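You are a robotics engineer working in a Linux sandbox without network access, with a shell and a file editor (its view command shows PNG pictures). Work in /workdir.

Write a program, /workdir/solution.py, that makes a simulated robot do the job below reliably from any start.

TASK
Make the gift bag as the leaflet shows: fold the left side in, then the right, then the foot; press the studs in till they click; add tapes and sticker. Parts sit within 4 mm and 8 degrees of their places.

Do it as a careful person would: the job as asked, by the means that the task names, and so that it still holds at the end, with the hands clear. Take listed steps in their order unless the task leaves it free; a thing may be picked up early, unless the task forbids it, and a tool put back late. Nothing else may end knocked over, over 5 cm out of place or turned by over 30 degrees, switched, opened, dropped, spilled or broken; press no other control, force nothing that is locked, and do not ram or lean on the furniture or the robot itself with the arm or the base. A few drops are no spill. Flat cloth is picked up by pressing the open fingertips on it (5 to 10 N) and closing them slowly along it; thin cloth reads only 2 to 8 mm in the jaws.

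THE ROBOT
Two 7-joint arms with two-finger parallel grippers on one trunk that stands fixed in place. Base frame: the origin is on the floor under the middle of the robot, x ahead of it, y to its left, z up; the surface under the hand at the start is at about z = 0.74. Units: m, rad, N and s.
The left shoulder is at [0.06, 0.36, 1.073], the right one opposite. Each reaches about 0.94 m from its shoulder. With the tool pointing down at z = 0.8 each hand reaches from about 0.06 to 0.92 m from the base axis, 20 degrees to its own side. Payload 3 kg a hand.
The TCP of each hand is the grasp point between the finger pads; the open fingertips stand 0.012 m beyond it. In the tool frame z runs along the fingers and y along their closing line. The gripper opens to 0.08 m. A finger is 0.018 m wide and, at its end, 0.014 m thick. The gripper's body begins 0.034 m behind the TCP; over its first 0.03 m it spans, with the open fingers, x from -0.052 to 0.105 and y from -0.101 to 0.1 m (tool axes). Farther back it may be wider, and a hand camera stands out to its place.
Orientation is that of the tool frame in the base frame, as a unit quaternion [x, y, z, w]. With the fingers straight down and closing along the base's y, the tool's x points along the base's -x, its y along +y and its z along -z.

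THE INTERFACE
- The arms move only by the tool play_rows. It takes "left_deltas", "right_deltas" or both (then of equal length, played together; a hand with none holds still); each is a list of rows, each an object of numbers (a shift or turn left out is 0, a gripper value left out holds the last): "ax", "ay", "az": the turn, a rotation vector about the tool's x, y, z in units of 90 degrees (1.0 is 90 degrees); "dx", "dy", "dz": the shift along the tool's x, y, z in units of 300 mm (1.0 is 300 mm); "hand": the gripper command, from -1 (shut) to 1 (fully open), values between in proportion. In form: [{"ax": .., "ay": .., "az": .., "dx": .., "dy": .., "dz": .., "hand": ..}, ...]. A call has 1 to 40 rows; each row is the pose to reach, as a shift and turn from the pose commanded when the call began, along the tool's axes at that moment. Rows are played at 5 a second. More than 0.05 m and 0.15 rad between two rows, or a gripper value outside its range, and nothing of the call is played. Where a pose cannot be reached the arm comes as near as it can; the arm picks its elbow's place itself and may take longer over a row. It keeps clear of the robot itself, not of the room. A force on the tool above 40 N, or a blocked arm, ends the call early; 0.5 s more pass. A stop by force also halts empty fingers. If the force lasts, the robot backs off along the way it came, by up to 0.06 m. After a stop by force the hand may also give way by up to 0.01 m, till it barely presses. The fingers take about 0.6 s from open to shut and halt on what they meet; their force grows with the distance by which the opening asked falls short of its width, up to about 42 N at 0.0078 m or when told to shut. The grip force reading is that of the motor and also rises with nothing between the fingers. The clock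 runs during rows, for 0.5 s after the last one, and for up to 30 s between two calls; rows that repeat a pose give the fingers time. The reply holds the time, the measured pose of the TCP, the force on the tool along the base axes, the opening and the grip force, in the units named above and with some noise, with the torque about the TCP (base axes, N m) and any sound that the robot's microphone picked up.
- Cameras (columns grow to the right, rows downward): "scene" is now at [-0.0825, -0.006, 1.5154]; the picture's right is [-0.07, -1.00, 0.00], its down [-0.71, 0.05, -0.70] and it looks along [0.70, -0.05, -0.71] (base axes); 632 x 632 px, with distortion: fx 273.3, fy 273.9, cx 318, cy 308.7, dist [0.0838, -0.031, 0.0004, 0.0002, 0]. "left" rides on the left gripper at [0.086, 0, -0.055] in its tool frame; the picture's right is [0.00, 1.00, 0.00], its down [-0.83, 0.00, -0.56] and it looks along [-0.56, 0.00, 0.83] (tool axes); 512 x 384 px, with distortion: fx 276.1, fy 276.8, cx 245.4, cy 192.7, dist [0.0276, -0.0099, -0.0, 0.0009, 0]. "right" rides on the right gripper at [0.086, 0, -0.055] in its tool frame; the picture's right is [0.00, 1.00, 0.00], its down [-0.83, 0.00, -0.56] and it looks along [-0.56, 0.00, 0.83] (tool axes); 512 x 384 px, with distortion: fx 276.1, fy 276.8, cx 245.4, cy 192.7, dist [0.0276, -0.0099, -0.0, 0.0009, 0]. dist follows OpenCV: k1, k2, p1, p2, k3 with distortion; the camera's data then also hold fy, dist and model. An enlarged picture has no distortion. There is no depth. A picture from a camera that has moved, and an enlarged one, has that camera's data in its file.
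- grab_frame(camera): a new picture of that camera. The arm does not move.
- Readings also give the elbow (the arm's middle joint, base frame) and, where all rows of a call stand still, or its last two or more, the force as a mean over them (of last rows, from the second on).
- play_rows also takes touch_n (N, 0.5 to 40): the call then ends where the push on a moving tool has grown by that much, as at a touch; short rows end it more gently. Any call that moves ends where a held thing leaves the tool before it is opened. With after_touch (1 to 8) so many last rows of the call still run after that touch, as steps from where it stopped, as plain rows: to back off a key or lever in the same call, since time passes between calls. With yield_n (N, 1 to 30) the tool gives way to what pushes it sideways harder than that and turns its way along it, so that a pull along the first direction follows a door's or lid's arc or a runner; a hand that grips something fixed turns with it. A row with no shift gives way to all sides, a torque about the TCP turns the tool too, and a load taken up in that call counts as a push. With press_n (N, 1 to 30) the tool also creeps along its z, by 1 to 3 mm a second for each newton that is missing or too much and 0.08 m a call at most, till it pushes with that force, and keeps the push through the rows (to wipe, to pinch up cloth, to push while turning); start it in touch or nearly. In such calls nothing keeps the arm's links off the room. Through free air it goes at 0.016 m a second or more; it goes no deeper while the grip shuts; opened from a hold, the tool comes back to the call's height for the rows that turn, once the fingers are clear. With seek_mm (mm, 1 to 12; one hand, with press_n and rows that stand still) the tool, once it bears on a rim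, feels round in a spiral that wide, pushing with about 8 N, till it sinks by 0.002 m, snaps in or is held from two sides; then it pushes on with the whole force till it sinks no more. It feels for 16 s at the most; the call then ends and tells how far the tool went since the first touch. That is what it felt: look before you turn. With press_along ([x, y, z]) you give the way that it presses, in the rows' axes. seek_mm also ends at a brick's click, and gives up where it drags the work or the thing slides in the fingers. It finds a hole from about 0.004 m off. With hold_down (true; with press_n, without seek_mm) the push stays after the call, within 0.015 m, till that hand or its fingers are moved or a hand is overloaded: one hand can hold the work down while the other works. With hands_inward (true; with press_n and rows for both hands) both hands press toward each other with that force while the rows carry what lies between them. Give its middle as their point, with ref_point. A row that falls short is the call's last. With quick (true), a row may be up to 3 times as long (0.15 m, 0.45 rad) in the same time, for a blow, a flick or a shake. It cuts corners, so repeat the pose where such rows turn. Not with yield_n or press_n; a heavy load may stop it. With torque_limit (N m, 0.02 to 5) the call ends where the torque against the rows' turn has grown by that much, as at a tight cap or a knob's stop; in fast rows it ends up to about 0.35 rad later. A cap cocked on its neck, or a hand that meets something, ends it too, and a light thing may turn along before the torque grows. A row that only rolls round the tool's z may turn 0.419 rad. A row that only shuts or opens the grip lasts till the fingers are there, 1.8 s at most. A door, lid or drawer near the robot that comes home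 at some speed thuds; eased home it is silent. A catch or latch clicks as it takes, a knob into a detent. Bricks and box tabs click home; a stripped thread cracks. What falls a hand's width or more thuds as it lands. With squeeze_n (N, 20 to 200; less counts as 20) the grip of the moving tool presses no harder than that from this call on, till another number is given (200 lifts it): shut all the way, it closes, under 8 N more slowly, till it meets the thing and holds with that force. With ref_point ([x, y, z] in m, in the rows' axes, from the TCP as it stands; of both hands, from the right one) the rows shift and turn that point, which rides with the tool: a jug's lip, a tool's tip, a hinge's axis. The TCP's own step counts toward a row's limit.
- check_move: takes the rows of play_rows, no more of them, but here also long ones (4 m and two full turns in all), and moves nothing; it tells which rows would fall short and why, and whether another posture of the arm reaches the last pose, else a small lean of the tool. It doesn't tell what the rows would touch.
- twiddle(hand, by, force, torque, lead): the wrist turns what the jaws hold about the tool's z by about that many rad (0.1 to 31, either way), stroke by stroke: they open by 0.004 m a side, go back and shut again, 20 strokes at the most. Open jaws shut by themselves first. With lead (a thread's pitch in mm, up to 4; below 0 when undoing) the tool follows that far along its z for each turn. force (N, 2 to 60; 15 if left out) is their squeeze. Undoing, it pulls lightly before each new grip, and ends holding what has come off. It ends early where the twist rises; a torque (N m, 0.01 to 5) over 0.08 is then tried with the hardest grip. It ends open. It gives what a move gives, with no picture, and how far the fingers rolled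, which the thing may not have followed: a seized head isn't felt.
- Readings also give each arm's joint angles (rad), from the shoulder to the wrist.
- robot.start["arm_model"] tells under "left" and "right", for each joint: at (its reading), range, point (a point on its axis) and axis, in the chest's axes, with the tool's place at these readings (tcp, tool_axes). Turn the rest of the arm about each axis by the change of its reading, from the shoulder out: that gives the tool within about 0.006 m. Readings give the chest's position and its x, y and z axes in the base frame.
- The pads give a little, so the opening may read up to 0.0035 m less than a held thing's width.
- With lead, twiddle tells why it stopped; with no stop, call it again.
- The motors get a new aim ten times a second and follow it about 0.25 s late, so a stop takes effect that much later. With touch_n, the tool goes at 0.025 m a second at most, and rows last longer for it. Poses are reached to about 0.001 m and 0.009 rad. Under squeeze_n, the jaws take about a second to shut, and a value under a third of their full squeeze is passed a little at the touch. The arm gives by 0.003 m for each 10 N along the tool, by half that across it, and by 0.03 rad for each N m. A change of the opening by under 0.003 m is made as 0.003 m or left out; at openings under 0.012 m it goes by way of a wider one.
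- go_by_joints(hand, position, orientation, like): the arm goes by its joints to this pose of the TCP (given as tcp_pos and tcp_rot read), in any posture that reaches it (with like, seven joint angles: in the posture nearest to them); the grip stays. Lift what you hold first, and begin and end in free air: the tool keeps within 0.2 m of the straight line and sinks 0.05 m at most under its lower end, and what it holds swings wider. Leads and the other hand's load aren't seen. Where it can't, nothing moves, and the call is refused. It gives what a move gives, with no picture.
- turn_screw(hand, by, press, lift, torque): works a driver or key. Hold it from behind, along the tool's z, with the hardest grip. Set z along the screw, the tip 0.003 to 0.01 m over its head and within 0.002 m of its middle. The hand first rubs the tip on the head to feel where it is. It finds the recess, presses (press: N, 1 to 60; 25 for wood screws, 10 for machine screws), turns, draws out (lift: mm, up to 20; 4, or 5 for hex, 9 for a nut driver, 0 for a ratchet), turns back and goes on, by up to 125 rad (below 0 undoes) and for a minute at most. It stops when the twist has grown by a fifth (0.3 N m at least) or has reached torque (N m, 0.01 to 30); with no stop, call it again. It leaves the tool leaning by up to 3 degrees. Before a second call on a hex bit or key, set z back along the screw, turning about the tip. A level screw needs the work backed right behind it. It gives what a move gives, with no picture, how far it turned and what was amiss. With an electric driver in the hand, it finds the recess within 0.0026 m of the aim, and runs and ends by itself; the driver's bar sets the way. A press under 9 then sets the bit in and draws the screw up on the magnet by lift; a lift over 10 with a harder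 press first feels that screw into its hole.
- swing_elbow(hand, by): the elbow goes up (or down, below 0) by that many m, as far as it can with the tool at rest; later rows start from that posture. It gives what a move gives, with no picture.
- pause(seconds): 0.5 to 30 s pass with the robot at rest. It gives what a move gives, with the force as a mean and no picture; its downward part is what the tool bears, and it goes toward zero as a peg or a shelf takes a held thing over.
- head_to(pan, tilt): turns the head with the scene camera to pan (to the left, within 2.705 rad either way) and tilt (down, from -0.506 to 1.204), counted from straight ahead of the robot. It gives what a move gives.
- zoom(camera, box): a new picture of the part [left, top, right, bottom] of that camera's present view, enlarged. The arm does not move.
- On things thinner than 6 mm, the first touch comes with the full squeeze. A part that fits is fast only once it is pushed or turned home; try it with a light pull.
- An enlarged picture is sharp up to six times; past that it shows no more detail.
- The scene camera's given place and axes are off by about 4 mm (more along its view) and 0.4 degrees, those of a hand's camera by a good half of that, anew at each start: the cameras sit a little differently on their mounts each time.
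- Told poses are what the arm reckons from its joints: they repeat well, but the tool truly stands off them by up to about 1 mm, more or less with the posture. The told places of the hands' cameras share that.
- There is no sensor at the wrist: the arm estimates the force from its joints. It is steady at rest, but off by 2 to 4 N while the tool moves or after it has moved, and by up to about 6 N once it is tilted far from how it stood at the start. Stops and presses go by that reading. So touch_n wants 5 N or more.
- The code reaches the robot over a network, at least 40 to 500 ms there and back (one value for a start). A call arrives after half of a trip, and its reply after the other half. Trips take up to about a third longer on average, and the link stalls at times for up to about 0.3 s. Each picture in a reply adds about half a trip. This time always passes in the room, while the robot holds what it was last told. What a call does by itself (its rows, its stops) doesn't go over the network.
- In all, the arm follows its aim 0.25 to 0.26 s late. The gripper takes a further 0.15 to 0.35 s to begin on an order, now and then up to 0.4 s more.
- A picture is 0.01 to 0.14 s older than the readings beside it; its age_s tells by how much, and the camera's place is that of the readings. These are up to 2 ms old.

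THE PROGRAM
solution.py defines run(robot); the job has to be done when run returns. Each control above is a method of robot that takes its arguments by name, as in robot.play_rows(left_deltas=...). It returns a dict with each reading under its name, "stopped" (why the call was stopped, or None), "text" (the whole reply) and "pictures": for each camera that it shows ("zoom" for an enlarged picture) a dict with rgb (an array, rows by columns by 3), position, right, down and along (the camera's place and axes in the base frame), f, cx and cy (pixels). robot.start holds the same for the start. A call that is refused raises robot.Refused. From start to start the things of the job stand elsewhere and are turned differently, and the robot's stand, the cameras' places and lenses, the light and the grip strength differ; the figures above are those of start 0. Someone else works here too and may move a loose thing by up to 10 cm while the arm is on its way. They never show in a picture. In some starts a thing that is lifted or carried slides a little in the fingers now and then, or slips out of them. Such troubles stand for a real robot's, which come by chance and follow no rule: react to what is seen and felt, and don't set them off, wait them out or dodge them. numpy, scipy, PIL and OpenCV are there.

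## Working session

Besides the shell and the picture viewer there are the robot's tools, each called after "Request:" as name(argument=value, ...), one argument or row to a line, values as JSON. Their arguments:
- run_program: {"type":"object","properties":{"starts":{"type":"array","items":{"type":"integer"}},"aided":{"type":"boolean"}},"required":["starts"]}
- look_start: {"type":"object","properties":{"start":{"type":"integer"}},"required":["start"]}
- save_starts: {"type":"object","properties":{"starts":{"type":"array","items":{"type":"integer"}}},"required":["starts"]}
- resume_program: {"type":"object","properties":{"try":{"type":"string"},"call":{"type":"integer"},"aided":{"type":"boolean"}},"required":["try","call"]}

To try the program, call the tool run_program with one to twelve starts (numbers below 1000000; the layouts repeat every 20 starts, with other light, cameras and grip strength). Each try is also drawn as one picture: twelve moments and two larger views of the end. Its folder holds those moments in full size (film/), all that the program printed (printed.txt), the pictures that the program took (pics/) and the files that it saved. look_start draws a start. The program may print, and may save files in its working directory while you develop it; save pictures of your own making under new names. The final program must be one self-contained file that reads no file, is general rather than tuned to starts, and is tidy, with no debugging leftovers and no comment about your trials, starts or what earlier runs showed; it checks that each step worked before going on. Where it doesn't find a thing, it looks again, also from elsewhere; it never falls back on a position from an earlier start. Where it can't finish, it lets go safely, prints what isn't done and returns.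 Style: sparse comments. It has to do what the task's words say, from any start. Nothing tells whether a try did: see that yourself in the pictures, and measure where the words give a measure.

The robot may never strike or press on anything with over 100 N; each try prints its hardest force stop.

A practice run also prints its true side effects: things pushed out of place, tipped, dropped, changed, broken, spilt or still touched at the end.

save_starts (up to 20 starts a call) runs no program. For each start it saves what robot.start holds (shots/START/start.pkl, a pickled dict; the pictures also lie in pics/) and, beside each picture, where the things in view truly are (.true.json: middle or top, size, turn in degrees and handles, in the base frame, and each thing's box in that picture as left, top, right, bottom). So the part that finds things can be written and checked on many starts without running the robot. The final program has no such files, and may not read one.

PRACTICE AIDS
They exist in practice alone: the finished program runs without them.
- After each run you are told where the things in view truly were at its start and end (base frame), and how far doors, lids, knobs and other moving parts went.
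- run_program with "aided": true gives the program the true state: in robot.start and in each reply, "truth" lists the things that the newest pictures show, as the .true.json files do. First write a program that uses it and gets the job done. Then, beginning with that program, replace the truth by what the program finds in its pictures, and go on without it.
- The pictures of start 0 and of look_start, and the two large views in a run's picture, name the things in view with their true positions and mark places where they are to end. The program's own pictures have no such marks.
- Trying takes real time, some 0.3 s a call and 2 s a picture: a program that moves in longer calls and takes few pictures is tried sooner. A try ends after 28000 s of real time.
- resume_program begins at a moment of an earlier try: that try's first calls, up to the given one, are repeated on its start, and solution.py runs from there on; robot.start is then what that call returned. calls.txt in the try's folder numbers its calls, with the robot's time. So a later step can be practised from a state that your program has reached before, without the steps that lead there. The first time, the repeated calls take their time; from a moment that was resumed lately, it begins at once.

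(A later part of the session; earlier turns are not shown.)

```bash
cd /workdir && cat src/10_math.py src/20_view.py src/30_sheet.py
```

```text
"""Gift bag: fold the three flaps, press in the studs, add the tapes and the sticker."""
from functools import cached_property
from itertools import product

import cv2
import numpy as np
from scipy.spatial.transform import Rotation

X, Y, Z = np.eye(3)
NO_POINTS = np.zeros((0, 3))
rad, deg = np.radians, np.degrees

TABLE_Z = 0.74
WORK_AREA = np.array(list(product((0.22, 0.98), (-0.56, 0.52), [TABLE_Z])))

# The bag's frame: u to the right, v from the foot to the mouth.
HALF_U, HALF_V = 0.08, 0.11
SIDE, FOOT, FOOT_TAPER = 0.092, 0.04, 0.006
LEFT_FLAP, RIGHT_FLAP, FOOT_FLAP = range(3)
FLAP_NAMES = ("left side", "right side", "foot")
HINGE_RISE = (0.0003, 0.001, 0.002)
OPEN_ANGLES = rad([20.0, 20.0, 32.0])
STUD_PLACES = ((0.0, -0.09), (-0.055, -0.09), (0.055, -0.09))
# Name, colour, length, width and place along v.
LABELS = (("first tape", "white", 0.06, 0.019, -0.035), ("second tape", "white", 0.06, 0.019, 0.08),
          ("sticker", "purple", 0.052, 0.03, 0.023))


class Trouble(Exception):
    """A step can't go on as planned."""


def unit(v):
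    return np.asarray(v, float) / (np.linalg.norm(v) + 1e-12)


def turn(vector):
    return Rotation.from_rotvec(vector).as_matrix()


def heading(angle):
    return np.array([np.cos(angle), np.sin(angle), 0.0])


def azimuth(v):
    return np.arctan2(v[1], v[0])


def apart(a, b):
    """The level distance between two points."""
    return np.hypot(*(a - b)[:2])


def wrap(angle, centre=0.0):
    return centre + (angle - centre + np.pi) % (2 * np.pi) - np.pi


def ramp(x, low, high):
    return np.clip((x - low) / (high - low), 0.0, 1.0)


def disc(size):
    return cv2.getStructuringElement(cv2.MORPH_ELLIPSE, (size, size))


def blobs(mask, least=1):
    """The pixels (column, row) of each connected patch, largest first."""
    count, labels, stats, _ = cv2.connectedComponentsWithStats(mask.astype(np.uint8))
    order = sorted(range(1, count), key=lambda k: -stats[k, 4])
    return [np.argwhere(labels == k)[:, ::-1].astype(float) for k in order if stats[k, 4] >= least]


def depth_in(polygon, points):
    """How far each point lies inside a convex polygon."""
    polygon = np.asarray(polygon)[:, :2]
    edges = np.roll(polygon, -1, axis=0) - polygon
    normals = np.c_[-edges[:, 1], edges[:, 0]] / (np.linalg.norm(edges, axis=1, keepdims=True) + 1e-12)
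    if np.sum(normals * (polygon.mean(0) - polygon)) < 0:
        normals = -normals
    return (np.asarray(points)[..., :2] @ normals.T - np.sum(normals * polygon, axis=1)).min(-1)


def solve(misses, x, width, rounds=5):
    """Robust least squares. Misses and unknowns come in units of their spread; misses beyond `width` count little."""
    for _ in range(rounds):
        miss = misses(x)
        slopes = np.array([misses(x + 1e-3 * step) - miss for step in np.eye(len(x))]) / 1e-3
        weighted = slopes / (1 + (miss / width) ** 2) ** 1.5
        x = x - np.linalg.solve(weighted @ slopes.T + np.eye(len(x)), weighted @ miss + x)
    return x


class Pose:
    """A place with three axes (columns). Adding a vector shifts it."""

    def __init__(self, at, axes):
        self.at, self.axes = np.array(at, float), np.array(axes, float)

    def __add__(self, shift):
        return Pose(self.at + shift, self.axes)

    def world(self, points):
        return self.at + np.asarray(points) @ self.axes.T

    def local(self, points):
        return (points - self.at) @ self.axes

    def turn_to(self, other):
        return Rotation.from_matrix(self.axes.T @ other.axes).as_rotvec()


class Box:
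    """A box between two corners in the axes of a pose."""

    def __init__(self, pose, low, high):
        self.pose, self.low, self.high = pose, np.minimum(low, high), np.maximum(low, high)

    def points(self, spacing=1.0):
        counts = np.ceil((self.high - self.low) / spacing).astype(int) + 1
        lattice = np.array(list(product(*map(np.linspace, self.low, self.high, counts))))
        return self.pose.world(lattice[np.any(np.isclose(lattice, self.low) | np.isclose(lattice, self.high), axis=1)])

    def gap(self, cloud):
        """The distance to the nearest point of a cloud; below zero where that lies inside."""
        beyond = np.abs(self.pose.local(cloud) - (self.high + self.low) / 2) - (self.high - self.low) / 2
        return (np.linalg.norm(np.maximum(beyond, 0), axis=1) + np.minimum(beyond.max(1), 0)).min(initial=1.0)

    def blocks(self, eye, points, margin=0.0):
        """Which points it hides from an eye."""
        start, rays = self.pose.local(eye), (points - eye) @ self.pose.axes + 1e-12
        ends = np.sort([(self.low - margin - start) / rays, (self.high + margin - start) / rays], axis=0)
        return np.maximum(ends[0].max(-1), 0.0) < np.minimum(ends[1].min(-1), 1.0)


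def clearance(boxes, cloud):
    return min(box.gap(cloud) for box in boxes)


# ---------------------------------------------------------------- pictures

def chroma(rgb):
    """Greenness and warmth; neither changes in a shadow."""
    r, g, b = np.moveaxis(np.log(rgb + 5.0), -1, 0)
    return np.stack([g - (r + b) / 2, (r - b) / 2], -1)


class View:
    """A picture with its camera. Colours are told relative to the table's, as likenesses from 0 to 1."""

    def __init__(self, picture, camera, mount, tint=None):
        self.camera = camera
        self.rgb = np.asarray(picture["rgb"], np.float32)
        self.told = Pose(picture["position"], np.c_[picture["right"], picture["down"], picture["along"]])
        self.focal = np.array([picture["f"], picture.get("fy", picture["f"])])
        self.centre = np.array([picture["cx"], picture["cy"]]) - 0.5
        self.dist = np.asarray(picture.get("dist", np.zeros(5)), float)
        self.set_mount(mount)
        smooth = cv2.GaussianBlur(self.rgb, (0, 0), 0.7)
        colour, value = chroma(smooth), smooth.max(-1)
        self.tint, level = self._table_colour(colour[::3, ::3], value[::3, ::3], tint)
        self.green, self.warm = np.moveaxis(colour - self.tint, -1, 0).astype(np.float32)
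        self.light = (value / level).astype(np.float32)
        self.hidden = np.zeros(value.shape, bool)

    @staticmethod
    def _table_colour(colour, value, tint):
        colour, value = colour[value > 40], value[value > 40]
        if tint is None:
            greenish = colour[(colour[:, 0] > 0.13) & (colour[:, 0] < 0.32) & (np.abs(colour[:, 1]) < 0.3)]
            tint = np.median(greenish, axis=0) if len(greenish) else np.array([0.2, 0.0])
        for _ in range(3):
            near = np.linalg.norm(colour - tint, axis=1) < 0.05
            if near.sum() <= 0.03 * len(near):
                return tint, 0.6 * np.percentile(value, 80) if len(value) else 100.0
            tint = np.median(colour[near], axis=0)
        return tint, np.median(value[near])

    @cached_property
    def foreign(self):
        return ramp(np.hypot(np.minimum(self.green, 0.6 * self.green), 1.2 * self.warm), 0.06, 0.13)

    @cached_property
    def paper(self):
        return self.foreign * ramp(self.light, 0.3, 0.5)

    @cached_property
    def vivid(self):
        vivid = self.paper * ramp(np.hypot(self.green + 0.16, self.warm - 0.03), 0.15, 0.25)
        return cv2.morphologyEx(vivid, cv2.MORPH_CLOSE, disc(3))

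    @cached_property
    def white(self):
        return np.maximum(self.foreign - self.vivid, 0) * ramp(self.light, 0.6, 0.9)

    @cached_property
    def purple(self):
        return ramp(-self.green, 0.25, 0.4) * ramp(0.1 * -self.green - self.warm, 0.0, 0.08)

    @cached_property
    def wood(self):
        return ramp(self.warm, 0.12, 0.2) * ramp(0.2 - np.abs(self.green + 0.04), 0.0, 0.06)

    @cached_property
    def gold(self):
        return ramp(self.warm + 0.3 * self.green, 0.4, 0.56) * ramp(self.light, 0.15, 0.3)

    def set_mount(self, mount):
        self.eye = Pose(self.told.world(mount[:3]), self.told.axes @ turn(mount[3:]))

    def project(self, points):
        q = self.eye.local(points)
        x, y = np.clip(np.moveaxis(q[..., :2] / np.maximum(q[..., 2:], 1e-3), -1, 0), -1.7, 1.7)
        k1, k2, p1, p2, k3 = self.dist
        r2 = np.minimum(x * x + y * y, 2.9)
        gain = 1 + r2 * (k1 + r2 * (k2 + r2 * k3))
        return self.centre + self.focal * np.stack([x * gain + 2 * p1 * x * y + p2 * (r2 + 2 * x * x),
                                                    y * gain + 2 * p2 * x * y + p1 * (r2 + 2 * y * y)], -1)

    def rays(self, pixels):
        flat = ((np.reshape(pixels, (-1, 1, 2)) - self.centre) / self.focal).astype(np.float64)
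        flat = cv2.undistortPoints(flat, np.eye(3), self.dist)[:, 0]
        return np.c_[flat, np.ones(len(flat))] @ self.eye.axes.T

    def meet(self, rays, z):
        """Where rays from the camera meet a level."""
        return self.eye.at + rays * ((z - self.eye.at[2]) / np.minimum(rays[:, 2:], -1e-3))

    def scale(self, point):
        """Pixels to the metre at a point."""
        return self.focal[0] / max(self.eye.local(point)[2], 1e-3)

    def shows(self, pixels, margin=3):
        size = np.array(self.hidden.shape[::-1]) - 1
        columns, rows = np.clip(np.round(pixels), 0, size).astype(int).T
        return np.all((pixels >= margin) & (pixels <= size - margin), axis=-1) & ~self.hidden[rows, columns]

    @staticmethod
    def sample(image, pixels):
        pixels = pixels.astype(np.float32)
        return cv2.remap(image.astype(np.float32), pixels[..., 0], pixels[..., 1], cv2.INTER_LINEAR)

    def cover(self, solids, grow=0):
        """The pixels that convex solids, each given by points, cover."""
        mask = np.zeros(self.hidden.shape, np.uint8)
        for points in solids:
            points = points[self.eye.local(points)[:, 2] > 0.02]
            if len(points) > 2:
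                cv2.fillConvexPoly(mask, cv2.convexHull(np.round(self.project(points) * 8).astype(np.int32)), 1, shift=3)
        return cv2.dilate(mask, disc(2 * grow + 1)) > 0

    def normals(self, points, ahead, middles):
        """The pixels of points on outlines, and the normals there that lead away from the middles."""
        pixels = self.project(points)
        normals = (self.project(ahead) - pixels)[:, ::-1] * (1, -1)
        normals /= np.linalg.norm(normals, axis=1, keepdims=True) + 1e-9
        return pixels, normals * np.where(np.sum(normals * (pixels - self.project(middles)), axis=1) < 0, -1, 1)[:, None]

    def edges(self, likeness, pixels, normals, reach):
        """Seeks along each outward normal for where `likeness` ends. Gives the spots and which were found."""
        steps = np.arange(-2 * int(reach) - 8, 2 * int(reach) + 9) / 2
        lines = pixels[:, None] + normals[:, None] * steps[:, None]
        sideways = normals[:, None, ::-1] * (1, -1)
        like = sum(self.sample(likeness, lines + k * sideways) for k in (-1, 0, 1)) / 3
        rgb = sum(self.sample(self.rgb, lines + k * sideways) ** 2.2 for k in (-1, 0, 1)) / 3e3
        n = len(steps) - 16
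        contrast = sum(like[:, k:k + n] - like[:, 16 - k:16 - k + n] for k in range(7)) / 7
        best = np.argmax(contrast - 0.15 * np.abs(steps[8:-8]) / reach, axis=1)
        rows = np.arange(len(pixels))
        window = rgb[rows[:, None], best[:, None] + np.arange(17)]
        step = window[:, 13:].mean(1) - window[:, :4].mean(1)
        slope = np.maximum(np.einsum("nkc,nc->nk", np.diff(window[:, 2:15], axis=1), step), 0) ** 2 + 1e-6
        offset = steps[best + 8] + slope @ (np.arange(12) - 5.5) / slope.sum(1) / 2
        found = pixels + normals * offset[:, None]
        return found, (contrast[rows, best] > 0.55) & (np.abs(offset) < reach)

    def match(self, likeness, solids, centre, yaws, span, cell):
        """Slides the silhouette of some solids over the level of `centre`. Gives (score, place, yaw), best first."""
        shadows = [[(self.meet(centre + points @ turn(Z * yaw).T - self.eye.at, centre[2]) - centre)[:, :2] / cell
                    for points in solids] for yaw in yaws]
        half, slide = int(max(np.abs(part).max() for shadow in shadows for part in shadow)) + 6, int(span / cell)
        steps = np.arange(-half - slide, half + slide + 1) * cell
        pixels = self.project(centre + X * steps[None, :, None] + Y * steps[:, None, None])
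        like, fits = self.sample(likeness * ~self.hidden, pixels), self.sample((2 * likeness - 1) * ~self.hidden, pixels)
        found = []
        for yaw, shadow in zip(yaws, shadows):
            inner = np.zeros((2 * half + 1,) * 2, np.uint8)
            for part in shadow:
                cv2.fillConvexPoly(inner, cv2.convexHull(np.round((part + half) * 8).astype(np.int32)), 1, shift=3)
            outer, rim = cv2.dilate(inner, disc(9)) - inner, inner - cv2.erode(inner, disc(9))
            scores = (cv2.matchTemplate(fits, np.float32(inner / inner.sum() + rim / rim.sum()) / 2, cv2.TM_CCORR)
                      - cv2.matchTemplate(like, np.float32(outer / outer.sum()), cv2.TM_CCORR))
            _, score, _, spot = cv2.minMaxLoc(scores)
            found.append((score, centre + np.r_[np.array(spot) - slide, 0] * cell, yaw))
        return sorted(found, key=lambda item: -item[0])

    def find(self, likeness, solids, centre, yaw, span, swing, cell):
        """Matches coarsely, then finely. Gives the score and the pose."""
        for coarse in (3, 1):
            step = np.clip(1.5 * coarse * cell / np.abs(np.vstack(solids)[:, :2]).max(), 0.01, 0.15)
            yaws = yaw + step * np.arange(-round(swing / step), round(swing / step) + 1)
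            score, centre, yaw = self.match(likeness, solids, centre, yaws, span, coarse * cell)[0]
            span, swing = 16 * cell, 2 * step
        return score, Pose(centre, turn(Z * yaw))


# ---------------------------------------------------------------- the sheet

class Sheet:
    """The panel's middle (top face), its yaw and the three flaps' angles."""

    PANEL = np.array([(-HALF_U, -HALF_V), (HALF_U, -HALF_V), (HALF_U, HALF_V), (-HALF_U, HALF_V)])
    WING = np.array([(0, 0.0023 - HALF_V), (SIDE, 0.0023 - HALF_V), (SIDE, HALF_V), (0, HALF_V)])
    TAPERED = np.array([(0, -HALF_U), (FOOT, FOOT_TAPER - HALF_U), (FOOT, HALF_U - FOOT_TAPER), (0, HALF_U)])
    OUTLINES = (WING * (1, -1), WING, TAPERED, PANEL)

    def __init__(self, state):
        self.state = np.array(state, float)
        self.centre, self.yaw, self.angles = self.state[:3], self.state[3], self.state[4:]
        self.u, self.v = heading(self.yaw), heading(self.yaw + np.pi / 2)

    def at(self, u, v, height=0.0):
        return self.centre + self.u * u + self.v * v + Z * height

    def local(self, points):
        return (points - self.centre) @ np.c_[self.u, self.v, Z]

    def moved(self, centre, yaw):
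        return Sheet(np.r_[centre, yaw, self.angles])

    def bent(self, flap, angle):
        state = self.state.copy()
        state[4 + flap] = angle
        return Sheet(state)

    def hinge(self, flap):
        """The middle of a flap's fold line and the level direction in which the open flap points."""
        out = (-self.u, self.u, -self.v)[flap]
        return self.centre + out * (HALF_V if flap == FOOT_FLAP else HALF_U) + Z * HINGE_RISE[flap], out

    def frames(self):
        """Origin and axes of the left, right and foot flap and of the panel; the last axis leaves the inner face."""
        frames = []
        for flap, angle in enumerate(self.angles):
            origin, out = self.hinge(flap)
            normal = Z * np.cos(angle) - out * np.sin(angle)
            frames.append([origin - HINGE_RISE[flap] * normal, out * np.cos(angle) + Z * np.sin(angle),
                           (-out[1], out[0], 0.0), normal])
        return np.array(frames + [[self.centre, self.u, self.v, Z]])

    def points(self, faces, spots):
        frames = self.frames()[faces]
        return frames[..., 0, :] + frames[..., 1, :] * spots[..., :1] + frames[..., 2, :] * spots[..., 1:]

    def faces(self):
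        return [self.points(k, outline) for k, outline in enumerate(self.OUTLINES)]

    def boxes(self):
        return [Box(Pose(frame[0], frame[1:].T), np.r_[outline.min(0), 0], np.r_[outline.max(0), 0])
                for frame, outline in zip(self.frames(), self.OUTLINES)]

    def agreement(self, view):
        """The area (m2) in which the view shows the pale inside or the vivid print as this state would."""
        faces, frames = self.faces(), self.frames()
        gain = np.zeros(view.hidden.shape, np.float32)
        for k in (3, 0, 1, 2):
            inner = (view.eye.at - frames[k, 0]) @ frames[k, 3] > 0
            mask = view.cover([faces[k]]) & ~view.hidden
            gain[mask] = 2 * view.paper[mask] - view.vivid[mask] - 1 if inner else 2 * view.vivid[mask] - 1
        return gain.sum() / view.scale(self.centre) ** 2

    def outline(self, view, reach):
        """Finds the silhouette in a view: faces, spots on them, normals and pixels, and how many were sought."""
        faces, spots, ahead = [], [], []
        for k, corners in enumerate(self.OUTLINES):
            for a, b in zip(corners, np.roll(corners, -1, axis=0)):
                for s in np.arange(0.004, np.linalg.norm(b - a) - 0.003, 0.004):
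                    faces.append(k)
                    spots.append(a + unit(b - a) * s)
                    ahead.append(a + unit(b - a) * (s + 0.001))
        faces, spots, corners = np.array(faces), np.array(spots), np.array(self.faces())
        pixels, normals = view.normals(self.points(faces, spots), self.points(faces, np.array(ahead)), corners.mean(1)[faces])
        scale = view.scale(self.centre)
        keep = view.shows(pixels, 6) & view.shows(pixels + 3 * normals, 3)
        for polygon, gap in product(view.project(corners), (0.3, 2.0, 2.0 + 0.003 * scale)):
            keep &= depth_in(polygon, pixels + normals * gap) < 0
        faces, spots, pixels, normals = faces[keep], spots[keep], pixels[keep], normals[keep]
        if not keep.any():
            return faces, spots, normals, pixels, 0
        found, good = view.edges(view.paper, pixels, normals, max(reach * scale, 2.5))
        good &= view.shows(found, 5)
        return faces[good], spots[good], normals[good], found[good], len(good)


def outline_misses(view, sheet, marks, shift=0.0):
    faces, spots, normals, found, _ = marks
    return np.sum((view.project(sheet.points(faces, spots) + shift) - found) * normals, axis=1) / view.scale(sheet.centre)


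def fit_sheet(views, sheet, reaches=(0.012, 0.005, 0.0025)):
    """Fits the sheet's silhouette to the views. Gives the sheet and the share of its outline that was seen."""
    prior, scaled = sheet.state, np.zeros(7)
    slack = np.r_[0.01, 0.01, 0.0001, 0.1, 0.06, 0.06, 0.08]

    def misses(scaled):
        return np.concatenate([outline_misses(view, Sheet(prior + scaled * slack), mark) for view, mark in zip(views, marks)])

    for reach in reaches:
        marks = [Sheet(prior + scaled * slack).outline(view, reach) for view in views]
        if sum(len(mark[0]) for mark in marks) < 15:
            return sheet, 0.0
        scaled = solve(lambda x: misses(x) / 0.0015, scaled, reach / 0.006)
    state = prior + scaled * slack
    state[4:] = np.clip(state[4:], 0.0, np.pi)
    return Sheet(state), np.sum(np.abs(misses(scaled)) < 0.0013) / sum(mark[4] for mark in marks)


def read_angle(views, sheet, flap):
    """The sheet with that flap at the angle which the views agree with best."""
    trials = [sheet.bent(flap, angle) for angle in rad(np.r_[10:130:10, 130:181:4])]
    return max(trials, key=lambda trial: sum(trial.agreement(view) for view in views))


def foot_angle(views, sheet):
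    """The angle at which two views show the same print on the foot's outer face, or None."""
    spots = np.array(list(product(np.linspace(0.012, FOOT - 0.003, 14), np.linspace(-0.07, 0.07, 80))))

    def likeness(angle):
        points = sheet.bent(FOOT_FLAP, angle).points(FOOT_FLAP, spots)
        prints = [view.sample(np.dstack([view.green, view.warm]), view.project(points)[None])[0] for view in views]
        return unit((prints[0] - prints[0].mean(0)).ravel()) @ unit((prints[1] - prints[1].mean(0)).ravel())

    angle = max(rad(np.arange(80, 181, 2)), key=likeness)
    return angle if likeness(angle) > 0.6 else None


def find_sheet(view, guesses, span, swing):
    """Looks for the sheet round some guesses. Gives it with the share of its outline that was seen."""
    found = []
    for guess in guesses:
        solids = guess.moved(np.zeros(3), 0.0).faces()
        matches = view.match(view.paper, solids, guess.centre, guess.yaw + np.arange(-swing, swing + 0.01, 0.08), span, 0.005)
        _, centre, yaw = matches[0]
        _, centre, yaw = view.match(view.paper, solids, centre, yaw + np.linspace(-0.09, 0.09, 7), 0.03, 0.003)[0]
        found.append(fit_sheet([view], guess.moved(centre, yaw)))
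    return max(found, key=lambda item: item[0].agreement(view) + 0.01 * item[1])


# ---------------------------------------------------------------- the cameras' seats

CAMERA = Pose((0.086, 0, -0.055), np.c_[(0, 1, 0), (-0.8265, 0, -0.5629), (-0.5629, 0, 0.8265)])
HAND_SLACK = (0.002, 0.002, 0.003, 0.004, 0.004, 0.004)
HEAD_SLACK = (0.004, 0.004, 0.012, 0.007, 0.007, 0.007)
# Edges of a wide open finger's pad that its camera sees, in the tool's axes.
PAD_EDGES = np.array([[(8.32, 41.53, 9.13), (8.7, 49.73, 8.97)], [(8.7, 49.73, 8.97), (8.99, 49.63, -7.98)],
                      [(8.03, 47.64, -7.51), (-8.09, 48.13, -7.05)], [(-8.09, 48.13, -7.05), (-8.33, 41.06, -6.68)]]) / 1000


def pad_marks(view, reach):
    """Points on the finger pads' outlines, with their normals and the pixels where they were found."""
    edges = view.told.world(CAMERA.local(np.stack([PAD_EDGES, PAD_EDGES * (1, -1, 1)])))
    starts, ends = edges[:, :, :1], edges[:, :, 1:]
    points = (starts + (ends - starts) * np.linspace(0.22, 0.78, 5)[:, None]).reshape(-1, 3)
    middles = np.repeat(edges.mean((1, 2)), 20, axis=0)
    pixels, normals = view.normals(points, np.repeat(ends.reshape(-1, 3), 5, axis=0), middles)
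    level = np.median(view.sample(view.light, view.project(0.7 * middles + 0.3 * points)[None]))
    found, good = view.edges(1 - ramp(view.light / max(level, 0.02), 1.3, 1.7), pixels, normals, reach)
    return points[good], normals[good], found[good]


def fit_mounts(views, sheet):
    """Finds how each camera sits, from the sheet's outline and the open fingers. Gives mounts, sheet and shares."""
    cameras = sorted({view.camera for view in views})
    slack = np.concatenate([(0.01, 0.01, 0.003, 0.1, 0.06, 0.06, 0.08)] + [np.full(3 * len(views), 0.0005)]
                           + [HEAD_SLACK if name == "scene" else HAND_SLACK for name in cameras])

    def apply(scaled):
        x = scaled * slack
        mounts = dict(zip(cameras, x[7 + 3 * len(views):].reshape(-1, 6)))
        for view in views:
            view.set_mount(mounts[view.camera])
        return mounts, Sheet(sheet.state + x[:7]), x[7:7 + 3 * len(views)].reshape(-1, 3)

    def misses(scaled):
        _, trial, shifts = apply(scaled)
        return np.concatenate(
            [outline_misses(view, trial, mark, shift) / 0.0009 for view, mark, shift in zip(views, marks, shifts)]
            + [np.sum((view.project(points) - found) * normals, axis=1) / 0.7 for view, (points, normals, found) in pads])

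    scaled = np.zeros(len(slack))
    for reach, pad_reach, width in ((0.016, 0, 6.0), (0.007, 0, 2.0), (0.004, 9, 4.0), (0.003, 3, 1.0)):
        _, fitted, _ = apply(scaled)
        marks = [fitted.outline(view, reach) for view in views]
        pads = [(view, pad_marks(view, pad_reach)) for view in views if pad_reach and view.camera != "scene"]
        scaled = solve(misses, scaled, width, 3)
    mounts, fitted, shifts = apply(scaled)
    shares = [np.sum(np.abs(outline_misses(view, fitted, mark, shift)) < 0.0013) / max(mark[4], 1)
              for view, mark, shift in zip(views, marks, shifts)]
    return mounts, fitted, shares
```

```bash
cd /workdir && cat src/35_parts.py src/40_arm.py
```

```text
# ---------------------------------------------------------------- the other things on the table

RACK_TOP = 0.045
# Colour, and the box in the thing's own axes: tilt, low corner and high corner.
FIXTURES = {"leaflet": ("foreign", rad(-30), (-0.21, 0, 0), (0.21, 0, 0.305)),
            "stud holder": ("wood", 0.0, (-0.018, -0.07, 0), (0.018, 0.07, 0.016)),
            "tape holder": ("foreign", 0.0, (-0.025, -0.095, 0), (0.025, 0.095, RACK_TOP))}


def find_fixture(view, name, table_z, last=None):
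    """The thing's box, or None. It is sought near its last place if it has one."""
    colour, tilt, low, high = FIXTURES[name]
    solid = Box(Pose(np.zeros(3), turn(X * tilt)), low, high).points()
    centre, span = (WORK_AREA.mean(0), 0.6) if last is None else (last.pose.at, 0.14)
    centre, yaw, swing = np.r_[centre[:2], table_z], -np.pi / 2, np.pi / 2
    for _ in range(2):
        score, pose = view.find(getattr(view, colour), [solid], centre, yaw, span, swing, 0.002)
        centre, yaw, span, swing = pose.at, wrap(azimuth(pose.axes[:, 0]), -np.pi / 2), 0.05, 0.3
    return Box(Pose(centre, pose.axes @ turn(X * tilt)), low, high) if score > 0.08 else None


def find_table(view, table_z):
    """The outline of the table's top, as far as it is in view."""
    bare = ((view.foreign < 0.4) & (view.light > 0.45) & ~view.hidden).astype(np.uint8)
    patches = blobs(cv2.morphologyEx(bare, cv2.MORPH_OPEN, disc(9)), 1500)
    if not patches:
        raise Trouble("the table isn't in view")
    hull = cv2.convexHull(np.vstack([patch for patch in patches if len(patch) > 0.2 * len(patches[0])]).astype(np.float32))
    outline = view.meet(view.rays(cv2.approxPolyDP(hull, 2.0, True)[:, 0]), table_z)
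    # The near edge's face has the top's colour.
    return outline + X * 0.012 * (outline[:, :1] < outline[:, 0].min() + 0.08)


def find_label(view, label, centre, yaw, span, cell):
    """Looks for a tape or the sticker lying level. Gives the score and its pose."""
    _, colour, length, width, _ = label
    solid = np.array(list(product((-length / 2, length / 2), (-width / 2, width / 2), [0.0])))
    return view.find(getattr(view, colour), [solid], centre, yaw, span, 0.25, cell)


class Stud:
    """The middle of a stud's head, and its axis from the pin to the top."""

    PROFILE = np.array([(0.9, -9.0), (1.6, -8.0), (6.8, -5.0), (7.0, -4.5), (7.0, 2.5), (6.5, 3.7), (5.2, 4.5), (0, 5.0)]) / 1000
    RESTING_TILTS = rad([0, 33, 92, 180])

    def __init__(self, centre, axis=Z):
        self.centre, self.axis = np.array(centre, float), unit(axis)
        self.tilt = np.arccos(np.clip(self.axis[2], -1, 1))

    def extent(self, directions):
        """How far it reaches from the head's middle in each direction."""
        along = (directions @ self.axis)[..., None]
        return (self.PROFILE[:, 0] * np.sqrt(np.maximum(1 - along ** 2, 0)) + self.PROFILE[:, 1] * along).max(-1)

    def points(self):
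        return self.centre + 0.007 * np.array([heading(a) + Z * h for a in np.arange(8) * np.pi / 4 for h in (-0.7, 0.7)])


def gold_patches(view, level, least):
    """Patches of gold that cover at least that share of a stud, each with its place on a level."""
    found = []
    for patch in blobs(cv2.morphologyEx((view.gold > 0.5).astype(np.uint8) * ~view.hidden, cv2.MORPH_CLOSE, disc(3)), 6):
        place = view.meet(view.rays(patch.mean(0)), level)[0]
        if least < len(patch) / (np.pi * (0.007 * view.scale(place)) ** 2) < 4:
            found.append((place, patch))
    return found


def stud_outline(view, near, screens):
    """The normals of planes through the camera that graze a stud, save where one of the boxes screens it."""
    patches = [item for item in gold_patches(view, near[2], 0.3) if apart(item[0], near) < 0.02]
    if not patches:
        return NO_POINTS
    place, patch = min(patches, key=lambda item: apart(item[0], near))
    ways = np.array([heading(a)[:2] for a in np.arange(48) * np.pi / 24])
    steps = np.linspace(-0.001, 0.003, 41) * view.scale(place)
    lines = patch[np.argmax(patch @ ways.T, axis=0)][:, None] + ways[:, None] * steps[:, None]
    # Its wall mirrors the table, so the edge lies where the last of the yellow fades.
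    yellow = view.sample(view.warm + 0.6 * view.green, lines)
    yellow = yellow - yellow[:, -6:].mean(1, keepdims=True) > 0.17
    rim = lines[np.arange(len(ways)), len(steps) - 1 - np.argmax(yellow[:, ::-1], axis=1)]
    rays = view.rays(rim)
    good = yellow.any(1) & view.shows(lines[:, -1])
    for box in screens:
        good &= ~box.blocks(view.eye.at, view.eye.at + rays * (view.eye.local(place)[2] - 0.006), 0.0015)
    planes = np.cross(view.rays(rim + ways[:, ::-1] * (-1, 1)), rays)[good]
    return planes / np.linalg.norm(planes, axis=1, keepdims=True)


def crispness(view, point, radius):
    """How much fine detail the view shows round a point."""
    scale, grey = view.scale(point), np.log(view.rgb[..., 0] + view.rgb[..., 1] + 30)
    detail = cv2.GaussianBlur(grey, (0, 0), 0.0003 * scale) - cv2.GaussianBlur(grey, (0, 0), 0.0006 * scale)
    spots = np.array([[heading(a)[:2] * r for a in np.arange(40) * np.pi / 20] for r in np.sqrt(np.linspace(0.02, 1, 12))])
    return view.sample(detail, view.project(point) + spots * radius * scale).std()


def fit_stud(views, near, screens):
    """Fits a stud to its silhouettes in close views from different sides. Gives it, or None."""
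    outlines = [stud_outline(view, near, screens) for view in views]
    counts = [len(outline) for outline in outlines]
    if sorted(counts)[-2] < 24:
        return None
    normals = np.vstack(outlines)
    eyes = np.repeat([view.eye.at for view in views], counts, axis=0)
    sights = np.repeat([view.eye.axes[:, :2] for view in views], counts, axis=0)

    def stud(x, axes):
        return Stud(near + 0.02 * x[:3], axes @ (x[3], x[4], 0.5))

    def misses(x, axes):
        # The last numbers let each silhouette slide a little in its picture.
        trial, slides = stud(x, axes), 0.0005 * np.repeat(x[5:].reshape(-1, 2), counts, axis=0)
        centres = trial.centre + np.einsum("nij,nj->ni", sights, slides)
        overlap = np.sum(normals * (centres - eyes), axis=1) + trial.extent(normals)
        return overlap / np.where(overlap > 0, 0.0005, 0.00025)

    fits = []
    for tilt, way in [(0, 0), (np.pi, 0)] + list(product(rad([35, 90, 135]), np.arange(6) * np.pi / 3)):
        axes, x = turn(heading(way) * tilt), np.zeros(5 + 2 * len(views))
        for width in (100.0, 1.5):
            x = solve(lambda x: misses(x, axes), x, width, 4)
        fits.append(((np.sum(np.minimum(misses(x, axes) ** 2, 4)) + x[5:] @ x[5:]) / len(normals), stud(x, axes)))
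    misfit, best = min(fits, key=lambda fit: fit[0])
    if abs(best.axis[2]) > 0.7:
        # On end, the outline is nearly the same both ways up; only a pin shows sharp edges on the top.
        top = best.centre + 0.007 * np.sign(best.axis[2]) * best.axis
        inverted = np.mean([crispness(view, top, 0.0026) for view, count in zip(views, counts) if count >= 24]) > 0.045
        misfit, best = min((fit for fit in fits if (fit[1].axis[2] < 0) == inverted), key=lambda fit: fit[0], default=(9.0, None))
    if best: best.misfit, best.fits, best.crisp = misfit, fits, [round(1000 * crispness(view, best.centre + 0.007 * Z, 0.0026)) for view in views]
    return best if misfit < 1.2 else None


# ---------------------------------------------------------------- the robot

TIP = 0.012
WIDE = 0.08
REST_JOINTS = (0.1, -0.59, -0.38, 2.52, -0.22, 1.18, -0.13)


def pointing(yaw=0.0, pitch=0.0, roll=0.0):
    """Tool axes with the fingers down. At no yaw the camera is on the robot's side; pitch raises it."""
    return turn(Z * yaw) @ np.diag([-1.0, 1.0, -1.0]) @ turn(Y * pitch) @ turn(X * roll)


def placing(point, axes, target):
    """The pose that brings a point of the tool to a target."""
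    return Pose(target - axes @ np.asarray(point, float), axes)


def hand_boxes(pose, width):
    """The fingers (the first four boxes), the body, the camera and the wrist."""
    fingers = [((-half, side * width / 2, near), (half, side * (width / 2 + thick), far)) for side in (-1, 1)
               for half, thick, near, far in ((0.009, 0.014, -0.012, TIP), (0.011, 0.027, -0.034, -0.012))]
    return [Box(pose, low, high) for low, high in fingers + [((-0.033, -0.102, -0.11), (0.033, 0.102, -0.034)),
                                                            ((0.0, -0.035, -0.11), (0.106, 0.035, -0.034)),
                                                            ((-0.06, -0.06, -0.26), (0.06, 0.06, -0.11))]]


def surface(boxes, spacing=0.012):
    return np.vstack([box.points(spacing) for box in boxes])


def between(start, way, step):
    """Poses along straight legs, at most `step` apart."""
    poses = []
    for a, b in zip([start] + way, way):
        twist = a.turn_to(b)
        count = int(max(np.linalg.norm(b.at - a.at) / step, np.linalg.norm(twist) / min(0.14, 20 * step)) + 0.999) or 1
        poses += [Pose(a.at + (b.at - a.at) * k / count, a.axes @ turn(twist * k / count)) for k in range(1, count + 1)]
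    return poses


class Arm:
    def __init__(self, rig, side, sign):
        self.rig, self.side, self.sign = rig, side, sign
        self.shoulder = np.array([0.06, 0.36 * sign, 1.073])
        self.rest = Pose((0.42, 0.48 * sign, 1.1), pointing())
        self.aim = self.pose

    def read(self, name):
        return self.rig.readings[f"{self.side}_{name}"]

    @property
    def pose(self):
        return Pose(self.read("tcp_pos"), Rotation.from_quat(self.read("tcp_rot")).as_matrix())

    @property
    def width(self):
        return self.read("width")

    @property
    def load(self):
        return self.read("contact_force")[2]

    def links(self):
        """Points round the upper arm and round the forearm."""
        ball = 0.085 * np.array([unit(corner) for corner in product((-1, 0, 1), repeat=3)])
        joints = self.shoulder, np.array(self.read("elbow")), self.pose.world(-0.207 * Z)
        return [np.vstack([a + ball, b + ball]) for a, b in zip(joints, joints[1:])]

    def settle(self):
        """Brings the elbow of a resting arm back over its shoulder, out of the head's view."""
        if np.abs(np.subtract(self.read("joint angles"), REST_JOINTS)).max() > 0.45:
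            self.rig.call("go_by_joints", hand=self.side, position=self.rest.at.tolist(),
                          orientation=Rotation.from_matrix(self.rest.axes).as_quat().tolist(), like=list(REST_JOINTS))
            self.aim = self.pose

    def yaw(self, pose):
        """The hand's turn about the vertical, within the range that its wrist has."""
        _, _, z, w = Rotation.from_matrix(pose.axes @ pointing().T).as_quat()
        return wrap(2 * np.arctan2(z, w), -1.22 * self.sign)

    def slack(self, pose):
        """How much farther the arm could stretch."""
        x, y, z = pose.local(self.shoulder)
        return 0.715 - np.hypot(np.hypot(x, y) - 0.088, z + 0.207)

    def can_turn(self, pose):
        return -3.45 < self.sign * (self.yaw(pose) - azimuth(pose.world(-0.207 * Z) - self.shoulder)) < 1.9

    def row(self, pose, width):
        numbers = np.r_[self.aim.local(pose.at) / 0.3, self.aim.turn_to(pose) / (np.pi / 2)]
        row = dict(zip(("dx", "dy", "dz", "ax", "ay", "az"), numbers.tolist()))
        return row if width is None else {**row, "hand": 2 * width / WIDE - 1}

    def move(self, *way, step=0.045, width=None, **options):
        self.rig.play({self: list(way)}, step, {self: width}, **options)

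    def grip(self, width):
        self.move(self.aim, width=width)

    def press(self, touch, force):
        """Comes down to a pose in which the tool just touches, and bears on it with about that force."""
        self.move(touch + Z * 0.005, step=0.012)
        idle, depth = self.load, 0.0
        for _ in range(4):
            missing = force - (self.load - idle)
            if missing < 2.5:
                return
            depth += min(0.00026 * missing, 0.003 if depth else 0.008)
            self.move(touch + Z * -depth, step=0.002)
        raise Trouble("the hand finds nothing to press on")

    def route(self, goal, cloud, low):
        """A way to a pose that keeps over the obstacles, and at least at height `low`."""
        start, yaws = self.aim, (self.yaw(self.aim), self.yaw(goal))
        if apart(start.at, goal.at) < 0.02 and np.linalg.norm(start.turn_to(goal)) < 0.1:
            return [goal]

        def room(poses):
            return min(clearance(hand_boxes(pose, self.width), cloud) for pose in poses)

        wanted = min(0.025, room([start, goal]) - 0.002)
        for top in low + np.array([0.0, 0.05, 0.1, 0.17, 0.27]):
            way = [pose + Z * max(top - pose.at[2], 0.0) for pose in (start, goal)]
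            if abs(yaws[1] - yaws[0]) > 2.0:
                middle = Pose((way[0].at + way[1].at) / 2, pointing(np.mean(yaws)))
                way.insert(1, middle)
            if room(between(way[0], way[1:], 0.03)) >= wanted:
                break
        return way + [goal]


class Rig:
    """The robot's calls, with the latest readings and how the cameras sit."""

    def __init__(self, robot):
        self.robot, self.readings, self.clicks = robot, robot.start, 0
        self.arms = self.left, self.right = Arm(self, "left", 1), Arm(self, "right", -1)
        self.mounts = {camera: np.zeros(6) for camera in ("left", "right", "scene")}
        self.tints, self.gaze = {}, None
        self.lenses = {camera: View(robot.start["pictures"][camera], camera, np.zeros(6)) for camera in self.mounts}

    def call(self, name, **arguments):
        try:
            reply = getattr(self.robot, name)(**arguments)
        except self.robot.Refused as refusal:
            raise Trouble(f"{name} was refused: {refusal}") from None
        if "left_tcp_pos" in reply:
            self.readings = reply
        self.clicks += any(line.startswith("heard") and ("snap" in line or "click" in line) for line in reply["text"].splitlines())
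        return reply

    def play(self, ways, step, widths, **options):
        tracks = {arm: between(arm.aim, way, step) for arm, way in ways.items()}
        length = max(map(len, tracks.values()))
        for first in range(0, length, 40):
            parts = {arm: [track[min(k, len(track) - 1)] for k in range(first, min(first + 40, length))]
                     for arm, track in tracks.items()}
            rows = {f"{arm.side}_deltas": [arm.row(pose, widths.get(arm)) for pose in part] for arm, part in parts.items()}
            stopped = self.call("play_rows", **rows, **options)["stopped"]
            for arm, part in parts.items():
                arm.aim = arm.pose if stopped else part[-1]
            if stopped:
                raise Trouble(f"the move stopped ({stopped})")

    def travel(self, goals, cloud, low, widths):
        """Takes hands through free air and checks that they got there."""
        for limit in (0.0015, 0.004):
            self.play({arm: arm.route(goal, cloud, low) for arm, goal in goals.items()}, 0.045, widths)
            goals = {arm: goal for arm, goal in goals.items()
                     if np.linalg.norm(arm.pose.at - goal.at) + 0.08 * np.linalg.norm(arm.pose.turn_to(goal)) > limit + 0.001}
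            if not goals:
                return
            for arm in goals:
                arm.aim = arm.pose
        raise Trouble("a hand doesn't get to its place")

    def turn_head(self, gaze):
        if gaze != self.gaze:
            self.call("head_to", pan=gaze[0], tilt=gaze[1])
            self.gaze, self.lenses["scene"] = gaze, self.picture("scene")

    def picture(self, camera, around=None):
        """A new view, enlarged round some points if they are given. What the arms cover is hidden in it."""
        if around is None:
            picture = self.call("grab_frame", camera=camera)["pictures"][camera]
        else:
            lens = self.lenses[camera]
            if camera != "scene":
                around = lens.told.world(CAMERA.local(getattr(self, camera).pose.local(around)))
            pixels, size = lens.project(around), np.array(lens.hidden.shape[::-1])
            half = size * np.clip(np.max(np.ptp(pixels, axis=0) / size), 0.17, 0.99) / 2
            middle = np.clip((pixels.min(0) + pixels.max(0)) / 2, half, size - half)
            picture = self.call("zoom", camera=camera, box=np.r_[middle - half, middle + half].astype(int).tolist())["pictures"]["zoom"]
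        view = View(picture, camera, self.mounts[camera], self.tints.get(camera))
        self.tints.setdefault(camera, view.tint)
        boxes = [box for arm in self.arms for box in hand_boxes(arm.pose, arm.width)[:4 if arm.side == camera else None]]
        links = [link for arm in self.arms if arm.side != camera for link in arm.links()]
        view.hidden = view.cover([box.points(0.04) for box in boxes] + links, 4)
        return view
```

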